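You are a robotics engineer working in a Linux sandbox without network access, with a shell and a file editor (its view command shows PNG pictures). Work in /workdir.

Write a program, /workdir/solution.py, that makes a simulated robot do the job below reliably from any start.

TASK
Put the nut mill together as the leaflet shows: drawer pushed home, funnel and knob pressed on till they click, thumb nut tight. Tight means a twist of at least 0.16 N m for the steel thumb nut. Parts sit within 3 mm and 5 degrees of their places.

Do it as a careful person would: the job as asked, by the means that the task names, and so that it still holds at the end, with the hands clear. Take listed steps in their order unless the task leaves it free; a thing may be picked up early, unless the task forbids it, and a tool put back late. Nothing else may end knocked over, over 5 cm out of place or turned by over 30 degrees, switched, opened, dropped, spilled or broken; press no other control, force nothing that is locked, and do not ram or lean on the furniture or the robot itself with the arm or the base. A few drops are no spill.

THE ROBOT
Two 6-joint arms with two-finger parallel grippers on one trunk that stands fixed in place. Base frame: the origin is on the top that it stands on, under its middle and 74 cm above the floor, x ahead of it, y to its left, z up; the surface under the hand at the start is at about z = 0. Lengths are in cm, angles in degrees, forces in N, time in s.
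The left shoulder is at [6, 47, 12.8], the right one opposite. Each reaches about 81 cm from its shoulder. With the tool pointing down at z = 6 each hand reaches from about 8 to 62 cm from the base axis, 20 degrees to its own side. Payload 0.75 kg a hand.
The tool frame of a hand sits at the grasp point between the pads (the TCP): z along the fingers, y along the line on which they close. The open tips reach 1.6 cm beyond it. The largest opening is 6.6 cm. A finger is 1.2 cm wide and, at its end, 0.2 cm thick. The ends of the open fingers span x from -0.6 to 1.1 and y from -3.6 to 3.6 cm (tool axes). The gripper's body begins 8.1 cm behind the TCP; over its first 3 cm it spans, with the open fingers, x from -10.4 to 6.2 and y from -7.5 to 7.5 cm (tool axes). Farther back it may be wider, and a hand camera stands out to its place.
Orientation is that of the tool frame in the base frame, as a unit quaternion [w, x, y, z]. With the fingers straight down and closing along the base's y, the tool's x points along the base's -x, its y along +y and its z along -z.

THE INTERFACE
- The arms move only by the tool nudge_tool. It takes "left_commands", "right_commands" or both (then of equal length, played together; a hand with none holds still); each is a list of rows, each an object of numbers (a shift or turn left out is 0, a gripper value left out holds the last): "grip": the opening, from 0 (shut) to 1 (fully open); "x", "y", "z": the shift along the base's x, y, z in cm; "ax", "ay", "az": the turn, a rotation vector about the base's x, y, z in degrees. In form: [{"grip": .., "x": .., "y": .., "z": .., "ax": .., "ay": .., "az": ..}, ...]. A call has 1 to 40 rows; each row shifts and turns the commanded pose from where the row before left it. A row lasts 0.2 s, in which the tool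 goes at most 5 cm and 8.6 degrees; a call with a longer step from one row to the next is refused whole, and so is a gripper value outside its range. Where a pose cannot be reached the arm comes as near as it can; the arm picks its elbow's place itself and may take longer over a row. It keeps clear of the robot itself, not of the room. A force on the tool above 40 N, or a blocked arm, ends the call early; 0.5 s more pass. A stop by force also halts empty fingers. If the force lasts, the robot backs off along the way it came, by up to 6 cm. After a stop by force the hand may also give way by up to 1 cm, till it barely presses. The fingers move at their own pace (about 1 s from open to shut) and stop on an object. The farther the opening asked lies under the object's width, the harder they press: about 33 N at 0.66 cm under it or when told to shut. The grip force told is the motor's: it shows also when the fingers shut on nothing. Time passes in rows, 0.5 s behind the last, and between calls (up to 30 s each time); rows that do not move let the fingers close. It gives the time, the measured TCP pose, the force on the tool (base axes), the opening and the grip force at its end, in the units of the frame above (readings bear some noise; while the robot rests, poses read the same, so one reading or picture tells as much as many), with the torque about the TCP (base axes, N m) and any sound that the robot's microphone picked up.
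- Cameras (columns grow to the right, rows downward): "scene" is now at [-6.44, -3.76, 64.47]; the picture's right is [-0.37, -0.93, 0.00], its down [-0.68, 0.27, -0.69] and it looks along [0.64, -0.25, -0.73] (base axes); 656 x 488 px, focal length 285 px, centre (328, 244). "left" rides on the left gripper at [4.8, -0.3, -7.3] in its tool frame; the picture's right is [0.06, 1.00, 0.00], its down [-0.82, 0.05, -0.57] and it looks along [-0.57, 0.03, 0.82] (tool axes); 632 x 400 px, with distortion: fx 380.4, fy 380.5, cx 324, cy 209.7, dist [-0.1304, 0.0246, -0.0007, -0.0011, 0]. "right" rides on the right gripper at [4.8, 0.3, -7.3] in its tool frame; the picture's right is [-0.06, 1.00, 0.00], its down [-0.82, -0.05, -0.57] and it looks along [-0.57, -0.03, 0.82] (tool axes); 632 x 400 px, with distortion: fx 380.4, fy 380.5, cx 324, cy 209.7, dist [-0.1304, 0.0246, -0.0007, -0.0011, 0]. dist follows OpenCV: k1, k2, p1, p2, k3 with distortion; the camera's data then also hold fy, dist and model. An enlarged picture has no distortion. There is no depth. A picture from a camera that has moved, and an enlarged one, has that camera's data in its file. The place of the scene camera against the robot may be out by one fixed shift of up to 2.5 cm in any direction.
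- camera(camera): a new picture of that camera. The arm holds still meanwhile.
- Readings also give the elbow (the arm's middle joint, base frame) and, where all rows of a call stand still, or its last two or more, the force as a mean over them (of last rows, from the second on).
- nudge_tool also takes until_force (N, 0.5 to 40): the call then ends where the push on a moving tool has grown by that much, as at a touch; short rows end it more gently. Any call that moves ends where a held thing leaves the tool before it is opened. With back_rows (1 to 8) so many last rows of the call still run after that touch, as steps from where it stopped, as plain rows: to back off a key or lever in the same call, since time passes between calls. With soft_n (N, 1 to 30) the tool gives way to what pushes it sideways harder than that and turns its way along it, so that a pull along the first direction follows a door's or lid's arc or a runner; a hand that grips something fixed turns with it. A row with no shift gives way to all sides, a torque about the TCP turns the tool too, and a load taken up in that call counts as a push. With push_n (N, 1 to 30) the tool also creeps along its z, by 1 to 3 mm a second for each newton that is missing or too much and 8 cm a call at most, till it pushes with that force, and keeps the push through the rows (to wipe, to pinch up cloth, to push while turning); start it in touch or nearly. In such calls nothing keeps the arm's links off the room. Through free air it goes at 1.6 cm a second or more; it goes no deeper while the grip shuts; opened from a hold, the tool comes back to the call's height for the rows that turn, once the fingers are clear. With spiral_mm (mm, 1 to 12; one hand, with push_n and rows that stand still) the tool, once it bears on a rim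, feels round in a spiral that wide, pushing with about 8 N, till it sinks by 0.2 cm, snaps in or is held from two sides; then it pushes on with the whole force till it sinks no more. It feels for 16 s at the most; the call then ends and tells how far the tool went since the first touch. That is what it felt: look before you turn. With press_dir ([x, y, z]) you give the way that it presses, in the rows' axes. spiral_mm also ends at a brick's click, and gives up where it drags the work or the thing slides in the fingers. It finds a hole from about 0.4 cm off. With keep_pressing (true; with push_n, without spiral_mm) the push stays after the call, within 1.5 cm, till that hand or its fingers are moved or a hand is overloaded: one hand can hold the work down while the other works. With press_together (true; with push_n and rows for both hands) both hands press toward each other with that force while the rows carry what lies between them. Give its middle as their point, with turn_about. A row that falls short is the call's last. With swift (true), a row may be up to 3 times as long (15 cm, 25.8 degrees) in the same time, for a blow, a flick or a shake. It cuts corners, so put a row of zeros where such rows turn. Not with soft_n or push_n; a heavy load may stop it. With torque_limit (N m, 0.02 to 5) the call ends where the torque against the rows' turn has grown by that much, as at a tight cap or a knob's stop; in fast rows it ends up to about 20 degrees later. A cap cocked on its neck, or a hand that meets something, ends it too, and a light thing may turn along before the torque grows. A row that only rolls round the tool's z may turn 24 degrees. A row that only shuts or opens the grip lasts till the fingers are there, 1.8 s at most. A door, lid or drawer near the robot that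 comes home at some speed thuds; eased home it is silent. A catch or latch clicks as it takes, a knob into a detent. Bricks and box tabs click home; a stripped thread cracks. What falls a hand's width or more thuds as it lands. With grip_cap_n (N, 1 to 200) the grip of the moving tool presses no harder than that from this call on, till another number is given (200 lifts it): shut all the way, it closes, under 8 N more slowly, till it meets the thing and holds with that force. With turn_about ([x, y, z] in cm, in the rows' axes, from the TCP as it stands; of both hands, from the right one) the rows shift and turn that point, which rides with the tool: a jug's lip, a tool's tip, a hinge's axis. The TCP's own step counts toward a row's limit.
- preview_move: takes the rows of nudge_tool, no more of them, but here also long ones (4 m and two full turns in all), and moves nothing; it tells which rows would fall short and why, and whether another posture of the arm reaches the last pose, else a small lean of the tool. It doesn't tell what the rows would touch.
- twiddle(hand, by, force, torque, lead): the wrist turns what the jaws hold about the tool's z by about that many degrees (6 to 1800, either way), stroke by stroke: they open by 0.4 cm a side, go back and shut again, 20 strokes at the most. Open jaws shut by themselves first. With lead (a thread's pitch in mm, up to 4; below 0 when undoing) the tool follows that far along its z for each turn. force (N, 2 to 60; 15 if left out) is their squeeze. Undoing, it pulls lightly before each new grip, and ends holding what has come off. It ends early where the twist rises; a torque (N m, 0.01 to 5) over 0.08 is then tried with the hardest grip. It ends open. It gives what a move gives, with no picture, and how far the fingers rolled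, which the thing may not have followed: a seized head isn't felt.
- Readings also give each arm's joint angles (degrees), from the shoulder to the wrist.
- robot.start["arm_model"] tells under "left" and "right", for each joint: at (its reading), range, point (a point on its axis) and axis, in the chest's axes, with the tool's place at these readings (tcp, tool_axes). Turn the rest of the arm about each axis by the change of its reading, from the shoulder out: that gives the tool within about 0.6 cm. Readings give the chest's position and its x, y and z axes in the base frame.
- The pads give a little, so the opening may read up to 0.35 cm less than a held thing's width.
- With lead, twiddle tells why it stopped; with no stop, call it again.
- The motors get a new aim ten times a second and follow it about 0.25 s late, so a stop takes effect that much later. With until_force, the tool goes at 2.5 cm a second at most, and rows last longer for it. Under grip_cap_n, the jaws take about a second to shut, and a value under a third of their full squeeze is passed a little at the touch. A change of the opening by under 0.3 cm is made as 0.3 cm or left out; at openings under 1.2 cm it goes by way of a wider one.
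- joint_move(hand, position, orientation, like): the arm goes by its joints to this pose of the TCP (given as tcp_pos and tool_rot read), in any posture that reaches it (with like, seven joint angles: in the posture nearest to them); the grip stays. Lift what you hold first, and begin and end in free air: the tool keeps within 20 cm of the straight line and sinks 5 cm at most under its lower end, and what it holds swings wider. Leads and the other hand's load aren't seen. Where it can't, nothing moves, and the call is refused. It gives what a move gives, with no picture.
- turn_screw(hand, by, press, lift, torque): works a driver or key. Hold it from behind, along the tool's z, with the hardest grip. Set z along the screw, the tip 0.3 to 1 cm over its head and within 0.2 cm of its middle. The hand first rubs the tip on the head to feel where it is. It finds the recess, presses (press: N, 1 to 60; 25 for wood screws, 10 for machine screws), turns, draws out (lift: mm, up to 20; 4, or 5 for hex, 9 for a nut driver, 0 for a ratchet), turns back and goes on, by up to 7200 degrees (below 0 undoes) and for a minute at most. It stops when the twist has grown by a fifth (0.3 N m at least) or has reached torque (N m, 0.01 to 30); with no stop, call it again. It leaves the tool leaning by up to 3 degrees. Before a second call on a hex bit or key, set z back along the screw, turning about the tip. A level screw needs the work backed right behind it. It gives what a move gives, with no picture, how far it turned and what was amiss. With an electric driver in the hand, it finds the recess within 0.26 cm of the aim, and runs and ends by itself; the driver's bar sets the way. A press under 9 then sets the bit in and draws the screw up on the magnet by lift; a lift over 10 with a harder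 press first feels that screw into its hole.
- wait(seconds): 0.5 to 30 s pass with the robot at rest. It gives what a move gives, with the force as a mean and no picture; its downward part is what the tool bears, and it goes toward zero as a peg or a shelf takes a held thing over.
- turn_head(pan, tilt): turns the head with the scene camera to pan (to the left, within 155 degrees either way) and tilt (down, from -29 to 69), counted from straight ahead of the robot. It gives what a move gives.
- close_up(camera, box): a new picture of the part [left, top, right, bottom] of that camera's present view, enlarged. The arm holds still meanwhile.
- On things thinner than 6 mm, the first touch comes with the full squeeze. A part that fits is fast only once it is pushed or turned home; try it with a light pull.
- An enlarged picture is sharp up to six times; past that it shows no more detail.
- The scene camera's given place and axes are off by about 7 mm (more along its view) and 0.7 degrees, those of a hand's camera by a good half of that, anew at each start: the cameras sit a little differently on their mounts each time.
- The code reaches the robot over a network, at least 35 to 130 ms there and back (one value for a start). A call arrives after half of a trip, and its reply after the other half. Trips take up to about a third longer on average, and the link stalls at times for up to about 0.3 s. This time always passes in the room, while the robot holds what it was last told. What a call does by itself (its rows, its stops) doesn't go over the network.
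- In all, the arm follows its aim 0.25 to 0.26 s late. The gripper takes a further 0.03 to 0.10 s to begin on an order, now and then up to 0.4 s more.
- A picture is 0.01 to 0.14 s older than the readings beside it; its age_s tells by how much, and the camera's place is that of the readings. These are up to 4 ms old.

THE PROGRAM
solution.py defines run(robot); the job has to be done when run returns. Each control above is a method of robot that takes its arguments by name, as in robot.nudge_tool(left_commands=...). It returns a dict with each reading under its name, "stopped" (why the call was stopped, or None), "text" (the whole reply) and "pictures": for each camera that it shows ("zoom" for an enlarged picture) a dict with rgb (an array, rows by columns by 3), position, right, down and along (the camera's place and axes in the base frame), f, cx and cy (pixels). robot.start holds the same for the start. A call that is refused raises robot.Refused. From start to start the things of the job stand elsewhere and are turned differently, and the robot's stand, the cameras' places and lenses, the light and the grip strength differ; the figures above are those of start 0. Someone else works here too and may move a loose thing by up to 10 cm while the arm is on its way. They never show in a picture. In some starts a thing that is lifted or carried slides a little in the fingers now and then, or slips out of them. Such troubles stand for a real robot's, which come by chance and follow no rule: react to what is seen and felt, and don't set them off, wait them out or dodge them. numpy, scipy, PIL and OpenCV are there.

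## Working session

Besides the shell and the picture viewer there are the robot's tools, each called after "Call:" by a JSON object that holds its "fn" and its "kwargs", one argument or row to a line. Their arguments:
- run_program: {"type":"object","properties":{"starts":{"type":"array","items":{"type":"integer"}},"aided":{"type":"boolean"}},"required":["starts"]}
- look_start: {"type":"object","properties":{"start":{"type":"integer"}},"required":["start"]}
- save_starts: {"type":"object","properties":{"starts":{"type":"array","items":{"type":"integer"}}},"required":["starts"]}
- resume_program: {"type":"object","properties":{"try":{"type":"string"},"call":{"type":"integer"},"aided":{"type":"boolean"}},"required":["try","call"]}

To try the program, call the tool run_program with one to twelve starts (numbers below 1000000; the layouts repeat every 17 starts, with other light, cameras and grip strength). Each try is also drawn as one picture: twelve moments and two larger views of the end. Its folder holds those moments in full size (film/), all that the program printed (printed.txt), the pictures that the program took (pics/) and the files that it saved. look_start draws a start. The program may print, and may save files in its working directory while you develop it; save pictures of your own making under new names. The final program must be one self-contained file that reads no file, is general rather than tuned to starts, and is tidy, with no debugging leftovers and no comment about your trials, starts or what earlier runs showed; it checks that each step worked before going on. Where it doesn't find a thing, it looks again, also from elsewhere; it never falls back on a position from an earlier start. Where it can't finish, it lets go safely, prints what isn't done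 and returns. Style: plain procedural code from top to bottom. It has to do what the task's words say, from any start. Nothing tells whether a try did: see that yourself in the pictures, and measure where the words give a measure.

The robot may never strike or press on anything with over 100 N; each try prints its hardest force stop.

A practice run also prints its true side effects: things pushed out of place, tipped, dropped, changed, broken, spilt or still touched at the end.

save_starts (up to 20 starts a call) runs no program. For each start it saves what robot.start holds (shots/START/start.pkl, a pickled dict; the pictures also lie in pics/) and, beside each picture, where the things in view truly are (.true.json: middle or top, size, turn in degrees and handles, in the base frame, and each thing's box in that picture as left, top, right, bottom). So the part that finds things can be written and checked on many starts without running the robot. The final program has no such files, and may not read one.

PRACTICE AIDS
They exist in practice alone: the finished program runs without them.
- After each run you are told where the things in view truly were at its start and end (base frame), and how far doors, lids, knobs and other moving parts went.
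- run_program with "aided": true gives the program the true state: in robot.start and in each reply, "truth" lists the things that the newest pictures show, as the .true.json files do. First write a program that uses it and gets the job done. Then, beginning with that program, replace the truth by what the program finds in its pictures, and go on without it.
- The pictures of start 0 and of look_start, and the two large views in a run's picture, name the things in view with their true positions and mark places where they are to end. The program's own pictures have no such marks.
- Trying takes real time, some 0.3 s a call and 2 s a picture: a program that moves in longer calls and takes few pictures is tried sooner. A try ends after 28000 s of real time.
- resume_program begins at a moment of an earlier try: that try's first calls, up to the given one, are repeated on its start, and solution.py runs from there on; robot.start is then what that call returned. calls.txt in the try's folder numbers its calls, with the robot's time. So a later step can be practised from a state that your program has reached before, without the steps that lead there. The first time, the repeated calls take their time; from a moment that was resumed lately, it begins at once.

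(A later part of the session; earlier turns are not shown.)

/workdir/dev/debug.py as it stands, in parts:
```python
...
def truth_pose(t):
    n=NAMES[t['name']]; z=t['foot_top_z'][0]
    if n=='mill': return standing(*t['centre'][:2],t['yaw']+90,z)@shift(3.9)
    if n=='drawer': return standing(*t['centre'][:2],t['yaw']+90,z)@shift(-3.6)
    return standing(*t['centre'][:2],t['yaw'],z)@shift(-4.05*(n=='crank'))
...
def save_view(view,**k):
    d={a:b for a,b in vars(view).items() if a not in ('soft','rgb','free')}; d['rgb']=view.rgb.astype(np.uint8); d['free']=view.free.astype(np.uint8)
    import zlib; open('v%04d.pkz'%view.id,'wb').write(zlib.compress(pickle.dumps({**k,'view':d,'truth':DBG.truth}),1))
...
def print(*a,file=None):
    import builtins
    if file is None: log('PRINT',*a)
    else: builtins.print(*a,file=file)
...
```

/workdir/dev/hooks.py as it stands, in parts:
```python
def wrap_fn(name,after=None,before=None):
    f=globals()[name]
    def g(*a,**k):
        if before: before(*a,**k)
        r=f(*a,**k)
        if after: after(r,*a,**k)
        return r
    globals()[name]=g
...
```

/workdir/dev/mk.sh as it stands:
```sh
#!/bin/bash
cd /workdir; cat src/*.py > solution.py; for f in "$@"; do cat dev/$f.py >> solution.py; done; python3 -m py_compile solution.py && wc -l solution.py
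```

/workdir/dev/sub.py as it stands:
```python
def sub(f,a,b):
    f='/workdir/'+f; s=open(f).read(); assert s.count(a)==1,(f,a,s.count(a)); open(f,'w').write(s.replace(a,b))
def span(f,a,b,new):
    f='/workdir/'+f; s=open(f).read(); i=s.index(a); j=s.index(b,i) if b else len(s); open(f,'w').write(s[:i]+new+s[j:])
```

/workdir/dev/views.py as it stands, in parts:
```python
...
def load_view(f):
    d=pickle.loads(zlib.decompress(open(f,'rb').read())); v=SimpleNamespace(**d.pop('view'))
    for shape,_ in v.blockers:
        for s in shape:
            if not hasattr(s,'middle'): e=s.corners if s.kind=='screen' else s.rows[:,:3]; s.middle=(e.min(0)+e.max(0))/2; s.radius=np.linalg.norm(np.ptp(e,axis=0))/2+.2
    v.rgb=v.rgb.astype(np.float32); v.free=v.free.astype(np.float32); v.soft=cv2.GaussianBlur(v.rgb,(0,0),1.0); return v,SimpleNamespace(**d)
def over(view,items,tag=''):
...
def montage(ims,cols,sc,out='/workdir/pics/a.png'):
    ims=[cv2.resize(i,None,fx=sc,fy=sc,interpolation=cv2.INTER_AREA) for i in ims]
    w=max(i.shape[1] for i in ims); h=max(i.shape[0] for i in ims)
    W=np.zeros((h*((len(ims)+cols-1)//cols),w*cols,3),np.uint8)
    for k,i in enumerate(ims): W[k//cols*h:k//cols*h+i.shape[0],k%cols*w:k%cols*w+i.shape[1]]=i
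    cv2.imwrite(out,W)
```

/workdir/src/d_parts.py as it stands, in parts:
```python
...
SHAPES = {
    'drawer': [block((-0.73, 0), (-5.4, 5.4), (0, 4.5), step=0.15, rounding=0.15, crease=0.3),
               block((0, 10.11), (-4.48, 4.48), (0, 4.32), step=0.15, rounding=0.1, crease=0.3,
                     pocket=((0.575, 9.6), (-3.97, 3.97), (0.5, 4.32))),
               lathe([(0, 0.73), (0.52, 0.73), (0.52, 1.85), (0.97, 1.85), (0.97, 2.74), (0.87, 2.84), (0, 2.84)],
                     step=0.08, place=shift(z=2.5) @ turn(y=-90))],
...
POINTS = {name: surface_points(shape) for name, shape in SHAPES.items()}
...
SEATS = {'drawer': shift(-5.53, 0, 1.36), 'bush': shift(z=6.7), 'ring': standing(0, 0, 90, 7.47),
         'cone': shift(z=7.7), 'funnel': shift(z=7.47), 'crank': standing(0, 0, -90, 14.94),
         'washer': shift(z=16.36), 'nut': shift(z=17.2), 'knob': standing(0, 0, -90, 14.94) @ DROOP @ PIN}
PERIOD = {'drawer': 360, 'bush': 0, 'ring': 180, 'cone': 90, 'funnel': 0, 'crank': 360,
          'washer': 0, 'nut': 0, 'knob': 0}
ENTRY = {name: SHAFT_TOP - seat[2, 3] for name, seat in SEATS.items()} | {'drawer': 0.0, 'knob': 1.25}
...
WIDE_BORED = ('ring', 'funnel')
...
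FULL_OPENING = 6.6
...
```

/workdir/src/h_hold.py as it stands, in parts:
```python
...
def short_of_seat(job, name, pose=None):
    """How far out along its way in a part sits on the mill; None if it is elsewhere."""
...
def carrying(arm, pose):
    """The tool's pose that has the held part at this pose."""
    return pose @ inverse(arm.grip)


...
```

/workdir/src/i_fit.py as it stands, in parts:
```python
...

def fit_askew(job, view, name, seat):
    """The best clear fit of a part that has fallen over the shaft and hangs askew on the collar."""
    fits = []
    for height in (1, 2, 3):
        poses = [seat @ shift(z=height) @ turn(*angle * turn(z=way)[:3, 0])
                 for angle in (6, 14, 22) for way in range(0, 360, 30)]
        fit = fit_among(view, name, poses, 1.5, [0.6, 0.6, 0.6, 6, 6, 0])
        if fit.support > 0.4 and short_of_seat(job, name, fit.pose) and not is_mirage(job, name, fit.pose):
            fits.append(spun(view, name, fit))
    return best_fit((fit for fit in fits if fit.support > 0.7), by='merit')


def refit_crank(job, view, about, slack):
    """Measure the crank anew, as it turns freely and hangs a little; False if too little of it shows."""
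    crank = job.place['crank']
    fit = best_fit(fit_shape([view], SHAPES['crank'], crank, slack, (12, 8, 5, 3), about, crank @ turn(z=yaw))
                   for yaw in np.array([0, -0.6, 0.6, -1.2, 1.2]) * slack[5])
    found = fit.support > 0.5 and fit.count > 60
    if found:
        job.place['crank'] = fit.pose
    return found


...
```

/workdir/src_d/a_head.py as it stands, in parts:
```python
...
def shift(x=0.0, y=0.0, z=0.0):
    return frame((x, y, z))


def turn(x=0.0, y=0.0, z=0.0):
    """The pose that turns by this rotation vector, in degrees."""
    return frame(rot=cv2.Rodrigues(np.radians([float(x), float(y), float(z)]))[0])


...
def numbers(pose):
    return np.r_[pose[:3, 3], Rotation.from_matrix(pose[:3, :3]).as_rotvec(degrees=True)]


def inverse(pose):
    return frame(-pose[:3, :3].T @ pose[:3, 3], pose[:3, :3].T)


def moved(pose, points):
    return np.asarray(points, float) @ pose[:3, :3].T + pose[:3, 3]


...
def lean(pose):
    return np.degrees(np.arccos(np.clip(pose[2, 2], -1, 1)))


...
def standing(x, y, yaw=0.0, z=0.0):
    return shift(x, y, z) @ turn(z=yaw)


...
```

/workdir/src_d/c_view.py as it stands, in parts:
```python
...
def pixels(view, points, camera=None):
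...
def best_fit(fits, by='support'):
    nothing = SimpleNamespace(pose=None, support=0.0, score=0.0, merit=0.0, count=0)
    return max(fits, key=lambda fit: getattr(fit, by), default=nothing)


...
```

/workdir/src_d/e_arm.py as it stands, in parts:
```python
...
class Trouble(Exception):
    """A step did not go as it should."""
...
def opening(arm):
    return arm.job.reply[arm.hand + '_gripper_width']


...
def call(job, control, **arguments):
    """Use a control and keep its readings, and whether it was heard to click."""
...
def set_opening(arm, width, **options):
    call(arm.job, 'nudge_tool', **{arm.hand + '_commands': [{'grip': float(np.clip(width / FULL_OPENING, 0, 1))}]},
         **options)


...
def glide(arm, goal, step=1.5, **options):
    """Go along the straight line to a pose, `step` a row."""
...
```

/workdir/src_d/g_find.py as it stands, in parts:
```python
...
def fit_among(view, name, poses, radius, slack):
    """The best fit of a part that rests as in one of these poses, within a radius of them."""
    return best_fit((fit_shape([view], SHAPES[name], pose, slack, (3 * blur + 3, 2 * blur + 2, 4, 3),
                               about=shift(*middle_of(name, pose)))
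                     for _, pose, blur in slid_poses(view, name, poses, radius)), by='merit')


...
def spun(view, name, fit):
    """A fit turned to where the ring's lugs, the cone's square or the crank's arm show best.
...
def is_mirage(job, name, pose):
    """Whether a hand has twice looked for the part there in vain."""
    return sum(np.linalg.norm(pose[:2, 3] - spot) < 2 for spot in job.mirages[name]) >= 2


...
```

```bash
cd /workdir; cat > dev/e25.py <<'E'

import random
class Enough(BaseException): pass
EXP=SimpleNamespace(rnd=None,count=defaultdict(int),last=None)
def _drop(seat,arm):
    name,job=arm.held,arm.job
    if EXP.rnd is None: EXP.rnd=random.Random(int(job.mill[0,3]*1e4))
    if name in WIDE_BORED and EXP.count[name]<2:
        EXP.count[name]+=1; r=EXP.rnd; a=r.uniform(0,6.28); d=r.uniform(0,1.0 if name=='ring' else 1.3)
        glide(arm,carrying(arm,seat@shift(d*np.cos(a),d*np.sin(a),ENTRY[name]+r.uniform(0.8,2))@turn(r.uniform(-7,7),r.uniform(-7,7),r.uniform(-30,30)*(name=='ring'))))
        arm.held=None; set_opening(arm,min(opening(arm)+2,FULL_OPENING)); call(job,'wait',seconds=1.5); EXP.last=name
        raise Trouble('dropped the %s on purpose'%name)
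wrap_fn('aim_at_seat',_drop)
def _ts(r,job,name):
    t=DBG.truth.get(name,{}); p=job.place.get(name)
    log('EXP lies',name,'true',np.round(moved(inverse(truth_pose(DBG.truth['mill'])),t['centre']),1),'tilt',t['tilt'],'| est',None if p is None else (np.round(moved(inverse(job.mill)@p,(POINTS[name].min(0)+POINTS[name].max(0))/2),1),round(lean(p))))
wrap_fn('take_stock',_ts)
def _fa(f,job,view,name,seat):
    log('ASKEW',name,'%.2f %.2f %.0f'%(f.support,f.score,f.merit),None if f.pose is None else f2(numbers(inverse(seat)@f.pose)),'view',view.id)
    save_view(view,name=name,pose=seat,kind='askew',mill=job.mill,place=dict(job.place))
wrap_fn('fit_askew',_fa)
def _stop(job,name):
    if name=='crank' or _time.time()-DBG.t0>3000: raise Enough()
wrap_fn('install',None,_stop)
def _nos(job,names):
    if job.upset and any(n not in job.place for n in names) and len(names)==1 and names[0] in WIDE_BORED: log('EXP search',names); raise Enough()
wrap_fn('search',None,_nos)
E
dev/mk.sh debug hooks e25
```

```text
2628 solution.py
```

Call:
{"fn": "run_program", "kwargs": {
  "starts": [0,1,2,3,4,5,6,7,8,9],
  "aided": true
}}

```text
start 0: the program ran to its end; ended at 556 s after 326 calls; force stops 0; side effects: none; picture: runs/073_start0/film.png
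truly, at the start (base frame, cm): red mill body middle [33.6, -17.5, 9.2], turned -94.0 degrees; wooden mill drawer middle [28.9, 3.1, 2.3], turned -100.0 degrees; toothed ring middle [47.5, 10.5, 1.5], turned -2.0 degrees; brass bush middle [32.3, 13.6, 0.5], turned -131.0 degrees; grinding cone middle [37.2, 14.9, 4.3], turned -84.0 degrees; iron crank middle [25.3, -36.6, 1.1], turned -56.0 degrees; black washer middle [43.5, -4.6, 0.4], turned -29.0 degrees; cream feed funnel middle [40.2, -34.2, 3.2], turned 100.0 degrees; wooden crank knob middle [39.2, -48.7, 1.6], turned 163.0 degrees; steel thumb nut middle [19.1, -26.2, 0.8], turned -89.0 degrees; green hopper lid middle [29.5, 23.0, 1.6], turned 90.0 degrees; leaflet middle [61.5, -15.9, 13.3], turned -89.0 degrees; hopper middle [44.5, 33.0, 3.9], turned 90.0 degrees; green portion slide middle [29.5, 35.3, 1.6], turned 0.0 degrees; steel spout middle [38.7, 42.7, 2.0], turned 90.0 degrees; long sleeve middle [46.0, 46.5, 5.6], turned 90.0 degrees
truly, at the end (base frame, cm): red mill body middle [33.6, -17.5, 9.2], turned -94.0 degrees; wooden mill drawer middle [35.5, -17.7, 3.7], turned -94.0 degrees; toothed ring middle [37.6, -18.0, 11.0], turned -64.0 degrees; brass bush middle [37.5, -17.8, 7.2], turned 150.0 degrees; grinding cone middle [37.2, 14.9, 4.3], turned -84.0 degrees; iron crank middle [25.3, -36.6, 1.1], turned -56.0 degrees; black washer middle [43.5, -4.6, 0.4], turned -29.0 degrees; cream feed funnel middle [40.2, -34.2, 3.2], turned 100.0 degrees; wooden crank knob middle [39.2, -48.7, 1.6], turned 163.0 degrees; steel thumb nut middle [19.1, -26.2, 0.8], turned -89.0 degrees; long sleeve middle [46.0, 46.5, 5.6], turned 90.0 degrees; steel spout middle [38.7, 42.7, 2.0], turned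 90.0 degrees; filler base middle [27.5, 55.5, 8.7], turned -90.0 degrees; green portion slide middle [29.5, 35.3, 1.6], turned 0.0 degrees; hopper middle [44.5, 33.0, 3.9], turned 90.0 degrees; long sleeve middle [46.0, 64.5, 5.6], turned 90.0 degrees
                                                                   ^^^^^^^^^^^^^^
<run_path>.Enough

start 1: the program ran to its end; ended at 659 s after 347 calls; force stops 0; side effects: none; picture: runs/073_start1/film.png
truly, at the start (base frame, cm): red mill body middle [32.1, -17.0, 9.2], turned -90.0 degrees; wooden mill drawer middle [18.5, 2.3, 2.3], turned -122.0 degrees; toothed ring middle [49.3, 12.0, 1.5], turned 171.0 degrees; brass bush middle [39.4, 0.1, 0.5], turned 114.0 degrees; grinding cone middle [14.8, -10.9, 4.3], turned 179.0 degrees; iron crank middle [46.9, -15.4, 1.1], turned 89.0 degrees; black washer middle [4.2, -32.4, 0.4], turned 139.0 degrees; cream feed funnel middle [36.5, -33.2, 3.2], turned 90.0 degrees; wooden crank knob middle [33.3, -48.2, 1.6], turned -88.0 degrees; steel thumb nut middle [11.8, -16.8, 0.8], turned 129.0 degrees; long sleeve middle [46.0, 46.5, 5.6], turned 90.0 degrees; steel spout middle [38.7, 42.7, 2.0], turned 90.0 degrees; hopper middle [44.5, 33.0, 3.9], turned 90.0 degrees; long sleeve middle [46.0, 64.5, 5.6], turned 90.0 degrees; peg board middle [46.0, 55.5, 1.5], turned -90.0 degrees; green portion slide middle [29.5, 35.3, 1.6], turned 0.0 degrees
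truly, at the end (base frame, cm): red mill body middle [32.1, -17.0, 9.2], turned -90.0 degrees; wooden mill drawer middle [34.1, -16.9, 3.7], turned -90.0 degrees; toothed ring middle [36.0, -16.8, 10.7], turned 62.0 degrees; brass bush middle [36.0, -16.9, 7.2], turned -11.0 degrees; grinding cone middle [30.1, -3.2, 4.3], turned 179.0 degrees; iron crank middle [21.0, -33.1, 1.1], turned -120.0 degrees; black washer middle [4.2, -32.4, 0.4], turned 139.0 degrees; cream feed funnel middle [36.5, -33.2, 3.2], turned 90.0 degrees; wooden crank knob middle [33.3, -48.2, 1.6], turned -88.0 degrees; steel thumb nut middle [27.0, -42.1, 0.8], turned 68.0 degrees; long sleeve middle [46.0, 46.5, 5.6], turned 90.0 degrees; steel spout middle [38.7, 42.7, 2.0], turned 90.0 degrees; filler base middle [27.5, 55.5, 8.7], turned -90.0 degrees; green portion slide middle [29.5, 35.3, 1.6], turned 0.0 degrees; hopper middle [44.5, 33.0, 3.9], turned 90.0 degrees; long sleeve middle [46.0, 64.5, 5.6], turned 90.0 degrees
                                                                   ^^^^^^^^^^^^^^
<run_path>.Enough

start 2: the program ran to its end; ended at 503 s after 282 calls; force stops 0; side effects: none; picture: runs/073_start2/film.png
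truly, at the start (base frame, cm): red mill body middle [32.1, -16.2, 9.2], turned -93.0 degrees; wooden mill drawer middle [15.1, 4.4, 2.3], turned 177.0 degrees; toothed ring middle [38.3, 11.2, 1.5], turned 21.0 degrees; brass bush middle [46.4, -11.1, 0.5], turned 135.0 degrees; grinding cone middle [46.0, 16.8, 4.3], turned 15.0 degrees; iron crank middle [21.3, -34.1, 1.1], turned 97.0 degrees; black washer middle [35.8, -0.2, 0.4], turned -89.0 degrees; cream feed funnel middle [42.8, -37.7, 3.2], turned -164.0 degrees; wooden crank knob middle [11.5, -15.2, 1.6], turned 119.0 degrees; steel thumb nut middle [33.7, -49.4, 0.8], turned -30.0 degrees; green hopper lid middle [29.5, 23.0, 1.6], turned 90.0 degrees; hopper middle [44.5, 33.0, 3.9], turned 90.0 degrees; leaflet middle [61.4, -20.8, 13.3], turned -90.0 degrees; green portion slide middle [29.5, 35.3, 1.6], turned 0.0 degrees; steel spout middle [38.7, 42.7, 2.0], turned 90.0 degrees; long sleeve middle [46.0, 46.5, 5.6], turned 90.0 degrees
truly, at the end (base frame, cm): red mill body middle [32.1, -16.2, 9.2], turned -93.0 degrees; wooden mill drawer middle [34.1, -16.3, 3.7], turned -92.0 degrees; toothed ring middle [36.1, -16.5, 10.6], turned -115.0 degrees; brass bush middle [36.0, -16.3, 7.2], turned 172.0 degrees; grinding cone middle [46.0, 16.8, 4.3], turned 15.0 degrees; iron crank middle [21.3, -34.1, 1.1], turned 97.0 degrees; black washer middle [35.8, -0.2, 0.4], turned -89.0 degrees; cream feed funnel middle [42.8, -37.7, 3.2], turned -164.0 degrees; wooden crank knob middle [28.2, 2.7, 1.6], turned 88.0 degrees; steel thumb nut middle [33.7, -49.4, 0.8], turned -30.0 degrees; long sleeve middle [46.0, 46.5, 5.6], turned 90.0 degrees; steel spout middle [38.7, 42.7, 2.0], turned 90.0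 degrees; green portion slide middle [29.5, 35.3, 1.6], turned 0.0 degrees; hopper middle [44.5, 33.0, 3.9], turned 90.0 degrees; filler base middle [27.5, 55.5, 8.7], turned -90.0 degrees; green hopper lid middle [29.5, 23.0, 1.6], turned 90.0 degrees
                                                                   ^^^^^^^^^^^^^^
<run_path>.Enough

start 3: the program ran to its end; ended at 552 s after 313 calls; force stops 0; side effects: none; picture: runs/073_start3/film.png
truly, at the start (base frame, cm): red mill body middle [31.7, -15.1, 9.2], turned -78.0 degrees; wooden mill drawer middle [21.6, 5.3, 2.3], turned 49.0 degrees; toothed ring middle [36.8, 1.3, 1.5], turned -167.0 degrees; brass bush middle [40.7, 8.7, 0.5], turned -11.0 degrees; grinding cone middle [35.5, 11.0, 4.3], turned 12.0 degrees; iron crank middle [22.4, -32.4, 1.1], turned 95.0 degrees; black washer middle [14.4, -35.4, 0.4], turned -5.0 degrees; cream feed funnel middle [37.5, -37.4, 3.2], turned -7.0 degrees; wooden crank knob middle [24.2, -41.9, 1.6], turned 138.0 degrees; steel thumb nut middle [12.5, -22.4, 0.8], turned -167.0 degrees; long sleeve middle [46.0, 46.5, 5.6], turned 90.0 degrees; steel spout middle [38.7, 42.7, 2.0], turned 90.0 degrees; hopper middle [44.5, 33.0, 3.9], turned 90.0 degrees; peg board middle [46.0, 55.5, 1.5], turned -90.0 degrees; green portion slide middle [29.5, 35.3, 1.6], turned 0.0 degrees; long sleeve middle [46.0, 64.5, 5.6], turned 90.0 degrees
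truly, at the end (base frame, cm): red mill body middle [31.7, -15.1, 9.2], turned -78.0 degrees; wooden mill drawer middle [33.7, -14.7, 3.7], turned -78.0 degrees; toothed ring middle [35.5, -14.3, 10.6], turned 128.0 degrees; brass bush middle [35.5, -14.2, 7.2], turned 45.0 degrees; grinding cone middle [35.5, 11.0, 4.3], turned 12.0 degrees; iron crank middle [22.4, -32.4, 1.1], turned 95.0 degrees; black washer middle [14.4, -35.4, 0.4], turned -5.0 degrees; cream feed funnel middle [37.5, -37.4, 3.2], turned -7.0 degrees; wooden crank knob middle [24.2, -41.9, 1.6], turned 138.0 degrees; steel thumb nut middle [11.8, -23.4, 0.8], turned -173.0 degrees; long sleeve middle [46.0, 46.5, 5.6], turned 90.0 degrees; steel spout middle [38.7, 42.7, 2.0], turned 90.0 degrees; filler base middle [27.5, 55.5, 8.7], turned -90.0 degrees; green portion slide middle [29.5, 35.3, 1.6], turned 0.0 degrees; hopper middle [44.5, 33.0, 3.9], turned 90.0 degrees; long sleeve middle [46.0, 64.5, 5.6], turned 90.0 degrees
                                                                   ^^^^^^^^^^^^^^
<run_path>.Enough

start 4: the program ran to its end; ended at 487 s after 261 calls; force stops 0; side effects: none; picture: runs/073_start4/film.png
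truly, at the start (base frame, cm): red mill body middle [33.5, -16.0, 9.2], turned -88.0 degrees; wooden mill drawer middle [29.6, -0.5, 2.3], turned -90.0 degrees; toothed ring middle [44.5, -0.1, 1.5], turned 130.0 degrees; brass bush middle [33.0, 8.3, 0.5], turned -160.0 degrees; grinding cone middle [43.5, 13.2, 4.3], turned -122.0 degrees; iron crank middle [37.4, -48.8, 1.1], turned 1.0 degrees; black washer middle [46.2, -29.2, 0.4], turned 152.0 degrees; cream feed funnel middle [34.6, -37.3, 3.2], turned 106.0 degrees; wooden crank knob middle [13.3, -32.3, 1.6], turned -89.0 degrees; steel thumb nut middle [18.2, -27.5, 0.8], turned 20.0 degrees; green hopper lid middle [29.5, 23.0, 1.6], turned 90.0 degrees; leaflet middle [61.2, -19.4, 13.3], turned -90.0 degrees; hopper middle [44.5, 33.0, 3.9], turned 90.0 degrees; green portion slide middle [29.5, 35.3, 1.6], turned 0.0 degrees
truly, at the end (base frame, cm): red mill body middle [33.5, -16.0, 9.2], turned -88.0 degrees; wooden mill drawer middle [35.4, -16.0, 3.7], turned -88.0 degrees; toothed ring middle [37.5, -15.8, 10.4], turned 85.0 degrees; brass bush middle [37.4, -15.9, 7.2], turned 132.0 degrees; grinding cone middle [43.5, 13.2, 4.3], turned -122.0 degrees; iron crank middle [37.4, -48.8, 1.1], turned 1.0 degrees; black washer middle [46.2, -29.2, 0.4], turned 152.0 degrees; cream feed funnel middle [34.6, -37.3, 3.2], turned 106.0 degrees; wooden crank knob middle [13.3, -32.3, 1.6], turned -89.0 degrees; steel thumb nut middle [18.2, -27.5, 0.8], turned 20.0 degrees; long sleeve middle [46.0, 46.5, 5.6], turned 90.0 degrees; steel spout middle [38.7, 42.7, 2.0], turned 90.0 degrees; filler base middle [27.5, 55.5, 8.7], turned -90.0 degrees; green portion slide middle [29.5, 35.3, 1.6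], turned 0.0 degrees; hopper middle [44.5, 33.0, 3.9], turned 90.0 degrees; long sleeve middle [46.0, 64.5, 5.6], turned 90.0 degrees
                                                                   ^^^^^^^^^^^^^^
<run_path>.Enough

start 5: the program ran to its end; ended at 627 s after 340 calls; force stops 0; side effects: none; picture: runs/073_start5/film.png
truly, at the start (base frame, cm): red mill body middle [30.8, -16.1, 9.2], turned -88.0 degrees; wooden mill drawer middle [35.7, 0.6, 2.3], turned -94.0 degrees; toothed ring middle [22.4, 12.0, 1.5], turned 11.0 degrees; grinding cone middle [35.4, 11.2, 4.3], turned 16.0 degrees; iron crank middle [34.3, -51.3, 1.1], turned 162.0 degrees; black washer middle [9.6, -25.9, 0.4], turned 43.0 degrees; cream feed funnel middle [38.9, -39.9, 3.2], turned 99.0 degrees; wooden crank knob middle [25.6, -35.6, 1.6], turned -14.0 degrees; steel thumb nut middle [24.9, -28.0, 0.8], turned 144.0 degrees; long sleeve middle [46.0, 46.5, 5.6], turned 90.0 degrees; steel spout middle [38.7, 42.7, 2.0], turned 90.0 degrees; filler base middle [27.5, 55.5, 8.7], turned -90.0 degrees; green portion slide middle [29.5, 35.3, 1.6], turned 0.0 degrees; hopper middle [44.5, 33.0, 3.9], turned 90.0 degrees; peg board middle [46.0, 55.5, 1.5], turned -90.0 degrees; green hopper lid middle [29.5, 23.0, 1.6], turned 90.0 degrees
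truly, at the end (base frame, cm): red mill body middle [30.8, -16.1, 9.2], turned -88.0 degrees; wooden mill drawer middle [32.8, -16.1, 3.7], turned -88.0 degrees; toothed ring middle [34.8, -16.1, 10.5], turned -76.0 degrees; brass bush middle [34.8, -16.0, 7.2], turned 71.0 degrees; grinding cone middle [35.4, 11.2, 4.3], turned 16.0 degrees; iron crank middle [34.3, -51.3, 1.1], turned 162.0 degrees; black washer middle [9.6, -25.9, 0.4], turned 43.0 degrees; cream feed funnel middle [38.9, -39.9, 3.2], turned 99.0 degrees; wooden crank knob middle [25.6, -35.6, 1.6], turned -14.0 degrees; steel thumb nut middle [24.9, -28.0, 0.8], turned 144.0 degrees; long sleeve middle [46.0, 46.5, 5.6], turned 90.0 degrees; steel spout middle [38.7, 42.7, 2.0], turned 90.0 degrees; filler base middle [27.5, 55.5, 8.7], turned -90.0 degrees; green portion slide middle [29.5, 35.3, 1.6], turned 0.0 degrees; hopper middle [44.5, 33.0, 3.9], turned 90.0 degrees; long sleeve middle [46.0, 64.5, 5.6], turned 90.0 degrees
                                                                   ^^^^^^^^^^^^^^
<run_path>.Enough

start 6: the program ran to its end; ended at 761 s after 473 calls; force stops 0; side effects: mill ring was dropped, not set down; mill bowl was dropped, not set down; picture: runs/073_start6/film.png
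truly, at the start (base frame, cm): red mill body middle [26.6, -17.6, 9.2], turned -94.0 degrees; wooden mill drawer middle [20.2, -0.1, 2.3], turned 87.0 degrees; toothed ring middle [37.7, -0.6, 1.5], turned -41.0 degrees; grinding cone middle [30.2, 10.0, 4.3], turned 104.0 degrees; iron crank middle [20.8, -39.1, 1.1], turned 161.0 degrees; black washer middle [12.5, -31.0, 0.4], turned -46.0 degrees; cream feed funnel middle [36.0, -38.5, 3.2], turned 71.0 degrees; wooden crank knob middle [6.7, -21.9, 1.6], turned 51.0 degrees; steel thumb nut middle [23.8, -32.1, 0.8], turned -74.0 degrees; long sleeve middle [41.0, 46.5, 5.6], turned 90.0 degrees; steel spout middle [33.7, 42.7, 2.0], turned 90.0 degrees; hopper middle [39.5, 33.0, 3.9], turned 90.0 degrees; peg board middle [41.0, 55.5, 1.5], turned -90.0 degrees; leaflet middle [56.9, 55.5, 13.3], turned -90.0 degrees; long sleeve middle [41.0, 64.5, 5.6], turned 90.0 degrees; green portion slide middle [24.5, 35.3, 1.6], turned 0.0 degrees
truly, at the end (base frame, cm): red mill body middle [26.6, -17.6, 9.2], turned -94.0 degrees; wooden mill drawer middle [28.6, -17.9, 3.7], turned -94.0 degrees; toothed ring middle [30.5, -17.9, 9.0], turned -95.0 degrees; brass bush middle [30.5, -17.9, 7.2], turned -12.0 degrees; grinding cone middle [30.5, -17.9, 12.0], turned -76.0 degrees; iron crank middle [20.8, -39.1, 1.1], turned 161.0 degrees; black washer middle [12.5, -31.0, 0.4], turned -46.0 degrees; cream feed funnel middle [30.5, -17.9, 10.7], turned 81.0 degrees; wooden crank knob middle [9.2, 8.8, 1.6], turned 50.0 degrees; steel thumb nut middle [23.8, -32.1, 0.8], turned -74.0 degrees; long sleeve middle [41.0, 46.5, 5.6], turned 90.0 degrees; steel spout middle [33.7, 42.7, 2.0], turned 90.0 degrees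; hopper middle [39.5, 33.0, 3.9], turned 90.0 degrees; green portion slide middle [24.5, 35.3, 1.6], turned 0.0 degrees; filler base middle [22.5, 55.5, 8.7], turned -90.0 degrees; peg board middle [41.0, 55.5, 1.5], turned -90.0 degrees
: raise Enough()
                                                  ^^^^^^^^^^^^^^
<run_path>.Enough

start 7: the program ran to its end; ended at 432 s after 241 calls; force stops 0; side effects: none; picture: runs/073_start7/film.png
truly, at the start (base frame, cm): red mill body middle [28.8, -19.7, 9.2], turned -97.0 degrees; wooden mill drawer middle [16.5, 6.7, 2.3], turned -116.0 degrees; toothed ring middle [38.2, -5.1, 1.5], turned -91.0 degrees; brass bush middle [40.7, 1.4, 0.5], turned -5.0 degrees; grinding cone middle [42.6, 10.0, 4.3], turned 33.0 degrees; iron crank middle [30.5, -50.0, 1.1], turned -105.0 degrees; black washer middle [27.1, -35.0, 0.4], turned 88.0 degrees; cream feed funnel middle [42.7, -41.1, 3.2], turned -82.0 degrees; wooden crank knob middle [12.0, -31.4, 1.6], turned 161.0 degrees; steel thumb nut middle [16.0, -7.6, 0.8], turned -100.0 degrees; long sleeve middle [46.0, 46.5, 5.6], turned 90.0 degrees; steel spout middle [38.7, 42.7, 2.0], turned 90.0 degrees; hopper middle [44.5, 33.0, 3.9], turned 90.0 degrees; peg board middle [46.0, 55.5, 1.5], turned -90.0 degrees; long sleeve middle [46.0, 64.5, 5.6], turned 90.0 degrees; green portion slide middle [29.5, 35.3, 1.6], turned 0.0 degrees
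truly, at the end (base frame, cm): red mill body middle [28.8, -19.7, 9.2], turned -97.0 degrees; wooden mill drawer middle [30.7, -19.9, 3.7], turned -97.0 degrees; toothed ring middle [32.7, -19.8, 10.6], turned -168.0 degrees; brass bush middle [32.7, -20.2, 7.2], turned -14.0 degrees; grinding cone middle [42.6, 10.0, 4.3], turned 33.0 degrees; iron crank middle [30.5, -50.0, 1.1], turned -105.0 degrees; black washer middle [27.1, -35.0, 0.4], turned 88.0 degrees; cream feed funnel middle [42.7, -41.1, 3.2], turned -82.0 degrees; wooden crank knob middle [12.0, -31.4, 1.6], turned 161.0 degrees; steel thumb nut middle [16.0, -7.6, 0.8], turned -100.0 degrees; long sleeve middle [46.0, 46.5, 5.6], turned 90.0 degrees; steel spout middle [38.7, 42.7, 2.0], turned 90.0 degrees; filler base middle [27.5, 55.5, 8.7], turned -90.0 degrees; green portion slide middle [29.5, 35.3, 1.6], turned 0.0 degrees; hopper middle [44.5, 33.0, 3.9], turned 90.0 degrees; long sleeve middle [46.0, 64.5, 5.6], turned 90.0 degrees
                                                                   ^^^^^^^^^^^^^^
<run_path>.Enough

start 8: the program ran to its end; ended at 567 s after 320 calls; force stops 0; side effects: none; picture: runs/073_start8/film.png
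truly, at the start (base frame, cm): red mill body middle [28.8, -13.3, 9.2], turned -87.0 degrees; wooden mill drawer middle [16.2, 4.5, 2.3], turned 95.0 degrees; toothed ring middle [32.1, 1.0, 1.5], turned 83.0 degrees; brass bush middle [16.4, 14.5, 0.5], turned 53.0 degrees; grinding cone middle [30.2, 9.4, 4.3], turned 39.0 degrees; iron crank middle [27.1, -28.8, 1.1], turned -90.0 degrees; black washer middle [25.2, -40.2, 0.4], turned 157.0 degrees; cream feed funnel middle [38.5, -35.8, 3.2], turned 111.0 degrees; wooden crank knob middle [9.7, -15.4, 1.6], turned 137.0 degrees; steel thumb nut middle [8.1, -31.3, 0.8], turned 116.0 degrees; long sleeve middle [41.0, 46.5, 5.6], turned 90.0 degrees; steel spout middle [33.7, 42.7, 2.0], turned 90.0 degrees; hopper middle [39.5, 33.0, 3.9], turned 90.0 degrees; peg board middle [41.0, 55.5, 1.5], turned -90.0 degrees; leaflet middle [56.9, 55.5, 13.3], turned -90.0 degrees; long sleeve middle [41.0, 64.5, 5.6], turned 90.0 degrees
truly, at the end (base frame, cm): red mill body middle [28.8, -13.3, 9.2], turned -87.0 degrees; wooden mill drawer middle [30.7, -13.1, 3.7], turned -87.0 degrees; toothed ring middle [32.5, -13.1, 10.6], turned 75.0 degrees; brass bush middle [32.7, -13.1, 7.2], turned 36.0 degrees; grinding cone middle [30.2, 9.4, 4.3], turned 39.0 degrees; iron crank middle [5.8, -17.9, 1.1], turned -90.0 degrees; black washer middle [25.2, -40.2, 0.4], turned 157.0 degrees; cream feed funnel middle [38.5, -35.8, 3.2], turned 111.0 degrees; wooden crank knob middle [14.8, -27.0, 1.6], turned 137.0 degrees; steel thumb nut middle [8.1, -31.3, 0.8], turned 116.0 degrees; long sleeve middle [41.0, 46.5, 5.6], turned 90.0 degrees; steel spout middle [33.7, 42.7, 2.0], turned 90.0 degrees; hopper middle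 [39.5, 33.0, 3.9], turned 90.0 degrees; green portion slide middle [24.5, 35.3, 1.6], turned 0.0 degrees; filler base middle [22.5, 55.5, 8.7], turned -90.0 degrees; peg board middle [41.0, 55.5, 1.5], turned -90.0 degrees
                                                                   ^^^^^^^^^^^^^^
<run_path>.Enough

start 9: the program ran to its end; ended at 506 s after 257 calls; force stops 0; side effects: none; picture: runs/073_start9/film.png
truly, at the start (base frame, cm): red mill body middle [34.4, -21.2, 9.2], turned -99.0 degrees; wooden mill drawer middle [28.5, 0.4, 2.3], turned 46.0 degrees; toothed ring middle [44.7, -5.1, 1.5], turned -103.0 degrees; brass bush middle [15.6, -13.6, 0.5], turned -22.0 degrees; grinding cone middle [41.1, 10.5, 4.3], turned -83.0 degrees; iron crank middle [29.8, -37.3, 1.1], turned -9.0 degrees; black washer middle [19.6, -12.5, 0.4], turned -86.0 degrees; cream feed funnel middle [43.0, -39.7, 3.2], turned 92.0 degrees; wooden crank knob middle [18.1, -32.8, 1.6], turned -126.0 degrees; steel thumb nut middle [18.2, -26.6, 0.8], turned -147.0 degrees; green hopper lid middle [29.5, 18.0, 1.6], turned 90.0 degrees; hopper middle [44.5, 28.0, 3.9], turned 90.0 degrees; leaflet middle [61.6, -23.4, 13.3], turned -89.0 degrees; green portion slide middle [29.5, 30.3, 1.6], turned 0.0 degrees; steel spout middle [38.7, 37.7, 2.0], turned 90.0 degrees
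truly, at the end (base frame, cm): red mill body middle [34.4, -21.2, 9.2], turned -99.0 degrees; wooden mill drawer middle [36.4, -21.4, 3.7], turned -99.0 degrees; toothed ring middle [38.1, -22.0, 10.5], turned 86.0 degrees; brass bush middle [38.3, -21.8, 7.2], turned -48.0 degrees; grinding cone middle [41.1, 10.5, 4.3], turned -83.0 degrees; iron crank middle [29.8, -37.3, 1.1], turned -9.0 degrees; black washer middle [19.6, -12.5, 0.4], turned -86.0 degrees; cream feed funnel middle [43.0, -39.7, 3.2], turned 92.0 degrees; wooden crank knob middle [18.1, -32.8, 1.6], turned -126.0 degrees; steel thumb nut middle [14.7, -3.0, 0.8], turned -117.0 degrees; long sleeve middle [46.0, 41.5, 5.6], turned 90.0 degrees; filler base middle [27.5, 50.5, 8.7], turned -90.0 degrees; steel spout middle [38.7, 37.7, 2.0], turned 90.0 degrees; long sleeve middle [46.0, 59.5, 5.6], turned 90.0 degrees; green portion slide middle [29.5, 30.3, 1.6], turned 0.0 degrees; peg board middle [46.0, 50.5, 1.5], turned -90.0 degrees
                                                                   ^^^^^^^^^^^^^^
<run_path>.Enough
```

```bash
cd /workdir; cp final_d.py solution.py; for i in 0 1 2 3 4 5 6 7 8 9; do echo "== $i"; grep -h "ASKEW\|EXP\|PRINT\|SEAT ring\|SEAT funnel" runs/073_start$i/log.txt | cut -c1-150; done
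```

```text
== 0
[274] PRINT Trying again: dropped the ring on purpose.
[280] ASKEW ring 0.77 0.61 119 0.10 -0.70 1.03 -21.67 -8.92 -2.33 view 280
[280] SEAT ring 1.03 sup 0.77 0.10 -0.70 1.03 -21.67 -8.92 -2.33 true ('-0.04 0.19 -0.17 179.00', 23) o 31
[288] EXP lies ring true [-0.2 -0.  10.2] tilt 23 | est (array([ 0.1, -0.1,  9.9]), 23)
[304] PRINT Trying again: dropped the ring on purpose.
[310] ASKEW ring 0.00 0.00 0 None view 310
[310] SEAT ring None sup 0.21 0.00 0.00 0.00 0.00 0.00 0.00 true ('-0.22 -0.13 0.43 -150.00', 29) o 40
[326] EXP lies ring true [ 0.1 -0.2 11. ] tilt 29 | est None
[326] EXP search ['ring']
    if job.upset and any(n not in job.place for n in names) and len(names)==1 and names[0] in WIDE_BORED: log('EXP search',names); raise Enough()
== 1
[113] PRINT Trying again: the fingers met something on their way to the crank.
[129] EXP lies drawer true [-17.5  19.3   2.3] tilt 0 | est (array([-17.5,  19.4,   2.1]), 0)
[325] PRINT Trying again: dropped the ring on purpose.
[331] ASKEW ring 0.00 0.00 0 None view 331
[331] SEAT ring None sup 0.24 0.00 0.00 0.00 0.00 0.00 0.00 true ('0.20 0.00 -0.37 -28.00', 35) o 44
[347] EXP lies ring true [ 0.   0.2 10.7] tilt 35 | est None
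[347] EXP search ['ring']
    if job.upset and any(n not in job.place for n in names) and len(names)==1 and names[0] in WIDE_BORED: log('EXP search',names); raise Enough()
== 2
[228] PRINT Trying again: dropped the ring on purpose.
[235] SEAT ring 1.61 sup 0.76 -0.00 0.00 1.61 1.40 0.25 -27.60 true ('0.10 0.00 1.63 171.00', 1) o 31
[243] EXP lies ring true [-0.   0.1 10.6] tilt 1 | est (array([ 0. , -0. , 10.6]), 1)
[260] PRINT Trying again: dropped the ring on purpose.
[267] ASKEW ring 0.00 0.00 0 None view 267
[267] SEAT ring None sup 0.29 0.00 0.00 0.00 0.00 0.00 0.00 true ('-0.09 -0.11 0.13 158.00', 44) o 40
[282] EXP lies ring true [ 0.1 -0.1 10.6] tilt 44 | est None
[282] EXP search ['ring']
    if job.upset and any(n not in job.place for n in names) and len(names)==1 and names[0] in WIDE_BORED: log('EXP search',names); raise Enough()
== 3
[79] PRINT Trying again: the right arm was stopped: stopped in row 5 (right hand): the held thing left the tool; the commanded pose is now the measure
[98] EXP lies drawer true [-9.5 22.1  2.3] tilt 0 | est (array([-9.5, 22.1,  2.2]), 0)
[109] PRINT Trying again: the drawer is not in the hand.
[127] EXP lies drawer true [-11.5  30.9   2.3] tilt 0 | est (array([-11.5,  31. ,   2.1]), 0)
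[293] PRINT Trying again: dropped the ring on purpose.
[299] ASKEW ring 0.00 0.00 0 None view 299
[299] SEAT ring None sup 0.27 0.00 0.00 0.00 0.00 0.00 0.00 true ('-0.01 0.02 0.13 26.00', 45) o 43
[313] EXP lies ring true [-0.  -0.  10.6] tilt 45 | est None
[313] EXP search ['ring']
    if job.upset and any(n not in job.place for n in names) and len(names)==1 and names[0] in WIDE_BORED: log('EXP search',names); raise Enough()
== 4
[240] PRINT Trying again: dropped the ring on purpose.
[246] ASKEW ring 0.00 0.00 0 None view 246
[246] SEAT ring None sup 0.27 0.00 0.00 0.00 0.00 0.00 0.00 true ('0.06 -0.10 -0.17 -7.00', 35) o 31
[261] EXP lies ring true [ 0.1  0.1 10.4] tilt 35 | est None
[261] EXP search ['ring']
    if job.upset and any(n not in job.place for n in names) and len(names)==1 and names[0] in WIDE_BORED: log('EXP search',names); raise Enough()
== 5
[104] PRINT Trying again: the drawer is not where it was.
[121] EXP lies drawer true [-4.5 19.2  2.3] tilt 0 | est (array([-4.4, 19.3,  2.1]), 0)
[281] PRINT Trying again: dropped the ring on purpose.
[287] SEAT ring 1.62 sup 0.76 -0.02 0.02 1.62 1.29 -0.55 -6.33 true ('-0.04 -0.00 1.63 172.00', 1) o 37
[295] EXP lies ring true [ 0.  -0.  10.6] tilt 1 | est (array([ 0. , -0. , 10.6]), 1)
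[297] PRINT Trying again: the ring needs another hold.
[299] PRINT Trying again: the ring needs another hold.
[301] PRINT Trying again: the ring needs another hold.
[303] PRINT Trying again: the ring needs another hold.
[319] PRINT Trying again: dropped the ring on purpose.
[325] ASKEW ring 0.00 0.00 0 None view 325
[325] SEAT ring None sup 0.25 0.00 0.00 0.00 0.00 0.00 0.00 true ('-0.14 -0.10 -0.57 -168.00', 44) o 50
[340] EXP lies ring true [ 0.1 -0.1 10.5] tilt 44 | est None
[340] EXP search ['ring']
    if job.upset and any(n not in job.place for n in names) and len(names)==1 and names[0] in WIDE_BORED: log('EXP search',names); raise Enough()
== 6
[215] PRINT Trying again: dropped the ring on purpose.
[222] ASKEW ring 0.85 0.64 129 -0.93 0.17 1.52 12.28 25.60 0.02 view 222
[222] SEAT ring 1.52 sup 0.85 -0.93 0.17 1.52 12.28 25.60 0.02 true ('-0.23 0.07 -0.17 -176.00', 28) o 28
[230] EXP lies ring true [-0.1 -0.2 10.6] tilt 28 | est (array([ 0.1, -0.3, 10.3]), 28)
[246] PRINT Trying again: dropped the ring on purpose.
[253] ASKEW ring 0.83 0.65 133 -0.86 -0.01 1.58 -2.64 23.65 -36.20 view 253
[253] SEAT ring 1.58 sup 0.83 -0.86 -0.01 1.58 -2.64 23.65 -36.20 true ('-0.23 -0.03 0.13 141.00', 23) o 37
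[261] EXP lies ring true [ 0.  -0.2 10.6] tilt 23 | est (array([ 0.1, -0.3, 10.4]), 23)
[295] SEAT ring -0.04 sup 0.79 -0.04 -0.00 -0.04 0.49 -0.33 1.05 true ('-0.03 -0.01 0.03 -180.00', 0) o 45
[361] PRINT Trying again: dropped the funnel on purpose.
[368] ASKEW funnel 0.93 0.77 298 0.03 -0.16 3.68 -24.16 -8.01 -1.56 view 368
[368] SEAT funnel 3.68 sup 0.93 0.03 -0.16 3.68 -24.16 -8.01 -1.56 true ('-0.37 1.15 0.33 81.00', 26) o 58
[374] EXP lies funnel true [-0.4  1.1 14. ] tilt 26 | est (array([-0.4,  1.2, 14.1]), 25)
[392] PRINT Trying again: dropped the funnel on purpose.
[399] ASKEW funnel 0.97 0.84 348 -0.06 0.00 1.14 -3.79 -15.31 0.46 view 399
[399] SEAT funnel 1.14 sup 0.97 -0.06 0.00 1.14 -3.79 -15.31 0.46 true ('-0.80 0.12 -0.77 88.00', 16) o 67
[405] EXP lies funnel true [-0.8  0.1 11.6] tilt 16 | est (array([-0.9,  0.2, 11.7]), 16)
[457] SEAT funnel 0.18 sup 0.94 0.00 -0.01 0.18 0.06 0.04 0.00 true ('0.01 -0.03 0.13 85.00', 0) o 75
[473] SEAT funnel 0.05 sup 0.94 -0.02 0.01 0.05 0.06 0.02 0.00 true ('0.01 -0.03 0.03 85.00', 0) o 77
== 7
[220] PRINT Trying again: dropped the ring on purpose.
[226] ASKEW ring 0.00 0.00 0 None view 226
[226] SEAT ring None sup 0.25 0.00 0.00 0.00 0.00 0.00 0.00 true ('0.38 0.02 0.23 109.00', 41) o 28
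[241] EXP lies ring true [-0.   0.4 10.6] tilt 41 | est None
[241] EXP search ['ring']
    if job.upset and any(n not in job.place for n in names) and len(names)==1 and names[0] in WIDE_BORED: log('EXP search',names); raise Enough()
== 8
[298] PRINT Trying again: dropped the ring on purpose.
[304] ASKEW ring 0.00 0.00 0 None view 304
[304] SEAT ring None sup 0.37 0.00 0.00 0.00 0.00 0.00 0.00 true ('0.01 0.19 0.13 -18.00', 44) o 37
[320] EXP lies ring true [-0.2  0.  10.6] tilt 44 | est None
[320] EXP search ['ring']
    if job.upset and any(n not in job.place for n in names) and len(names)==1 and names[0] in WIDE_BORED: log('EXP search',names); raise Enough()
== 9
[96] PRINT Trying again: the drawer is not where it was.
[113] EXP lies drawer true [-5.6 18.7  2.3] tilt 0 | est (array([-5.6, 18.7,  2. ]), 0)
[230] PRINT Trying again: dropped the ring on purpose.
[236] ASKEW ring 0.00 0.00 0 None view 236
[236] SEAT ring None sup 0.38 0.00 0.00 0.00 0.00 0.00 0.00 true ('-0.21 0.12 -0.27 5.00', 36) o 34
[257] EXP lies ring true [-0.1 -0.2 10.5] tilt 36 | est None
[257] EXP search ['ring']
    if job.upset and any(n not in job.place for n in names) and len(names)==1 and names[0] in WIDE_BORED: log('EXP search',names); raise Enough()
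```

```bash
cd /workdir; python3 - <<'E'
exec(open('dev/sub.py').read())
span('src/i_fit.py','def fit_askew(','def refit_crank(','''def fit_askew(job, view, name, seat):
    """The best clear fit of a part that has fallen over the shaft and hangs askew; the ring swings about its lugs."""
    fits, middle = [], POINTS[name][:, 2].max() / 2
    for height, angle in itertools.product((1.6, 3.2), (8, 17, 26, 35, 44)):
        poses = [seat @ standing(0, 0, yaw, height + middle) @ turn(x=angle) @ shift(z=-middle)
                 for yaw in range(0, 360, 15)]
        fit = fit_among(view, name, poses, 1.3, [0.3, 0.3, 0.4, 5, 5, 5 * bool(PERIOD[name])])
        if fit.support > 0.5 and short_of_seat(job, name, fit.pose) and not is_mirage(job, name, fit.pose):
            fits.append(fit)
    fit = spun(view, name, best_fit(fits, by='merit'))
    return best_fit([fit] * bool(fit.support > 0.7))


''')
E
cat > dev/t46.py <<'E'
exec(open('/workdir/dev/jobs.py').read())
import re
ims=[]
for run in sorted(glob.glob('runs/073_start*')):
    for m in re.finditer(r'ASKEW.* view (\d+)',open(run+'/log.txt').read()):
        v,d=load_view(run+'/v%04d.pkz'%int(m.group(1)))
        job=SimpleNamespace(mill=d.mill,place=d.place,fitted=[],mirages=defaultdict(list)); t=time.time()
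        f=fit_askew(job,v,d.name,d.mill@SEATS[d.name]); tr=d.truth[d.name]; tm=d.truth['mill']
        M=standing(*tm['centre'][:2],tm['yaw']+90,tm['foot_top_z'][0])@shift(3.9)
        print(run[-6:],d.name,'%.2f %.2f %.0f %.0fs'%(f.support,f.score,f.merit,time.time()-t),'true',moved(inverse(M),tr['centre']).round(1),tr['tilt'],end=' ')
        if f.pose is not None:
            P=inverse(d.mill)@f.pose; print('est',moved(P,(0,0,POINTS[d.name][:,2].max()/2)).round(1),round(lean(P)),'origin',P[:3,3].round(1),'lug z %.2f'%P[2,0],end='')
        print()
        c=pixels(v,moved(d.mill,(0,0,11))).astype(int); im=over(v,[(SHAPES[d.name],f.pose)]*(f.pose is not None)); ims.append(im[max(0,c[1]-100):c[1]+100,max(0,c[0]-100):c[0]+100])
montage(ims,6,1)
E
export OMP_NUM_THREADS=1 OPENBLAS_NUM_THREADS=1; python3 dev/t46.py
```

```text
start0 ring 0.74 0.58 109 3s true [-0.2 -0.  10.2] 23 est [-0.3  0.  10.3] 23 origin [0.3 0.2 8.9] lug z -0.16
start0 ring 0.87 0.60 113 3s true [ 0.1 -0.2 11. ] 29 est [ 0.5 -0.2 10.6] 30 origin [-0.  -0.7  9.3] lug z -0.12
start1 ring 0.84 0.65 117 3s true [ 0.   0.2 10.7] 35 est [ 0.3  0.1 10.3] 35 origin [0.2 1.  9.1] lug z 0.50
start2 ring 0.87 0.68 79 3s true [ 0.1 -0.1 10.6] 44 est [ 0.3 -0.2 10.4] 45 origin [-0.6  0.2  9.3] lug z 0.05
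start3 ring 0.82 0.59 115 3s true [-0.  -0.  10.6] 45 est [-0.  -0.2 10.4] 45 origin [0.9 0.3 9.3] lug z -0.02
start4 ring 0.87 0.61 90 3s true [ 0.1  0.1 10.4] 35 est [ 0.1  0.  10.5] 36 origin [-0.8  0.   9.3] lug z 0.01
start5 ring 0.87 0.61 89 3s true [ 0.1 -0.1 10.5] 44 est [ 0.1 -0.1 10.4] 45 origin [-0.3  0.8  9.4] lug z 0.69
start6 ring 0.85 0.65 128 3s true [-0.1 -0.2 10.6] 28 est [ 0.2 -0.3 10.2] 28 origin [-0.1 -0.9  8.9] lug z -0.42
start6 ring 0.84 0.64 134 3s true [ 0.  -0.2 10.6] 23 est [ 0.1 -0.3 10.4] 23 origin [ 0.  -0.9  9. ] lug z 0.36
start6 funnel 0.93 0.77 295 3s true [-0.4  1.1 14. ] 26 est [-0.4  1.2 14.1] 25 origin [ 0.  -0.2 11.2] lug z -0.02
start6 funnel 0.96 0.84 352 3s true [-0.8  0.1 11.6] 16 est [-0.9  0.2 11.7] 16 origin [-0.1  0.   8.6] lug z 0.07
start7 ring 0.78 0.59 122 3s true [-0.   0.4 10.6] 41 est [ 0.2  0.3 10.4] 41 origin [ 0.5 -0.7  9.2] lug z 0.01
start8 ring 0.84 0.65 147 3s true [-0.2  0.  10.6] 44 est [-0.1  0.  10.4] 42 origin [ 0.9 -0.3  9.3] lug z 0.01
start9 ring 0.73 0.55 117 3s true [-0.1 -0.2 10.5] 36 est [-0.2 -0.2 10.5] 35 origin [ 0.6 -0.3  9.3] lug z 0.16
```

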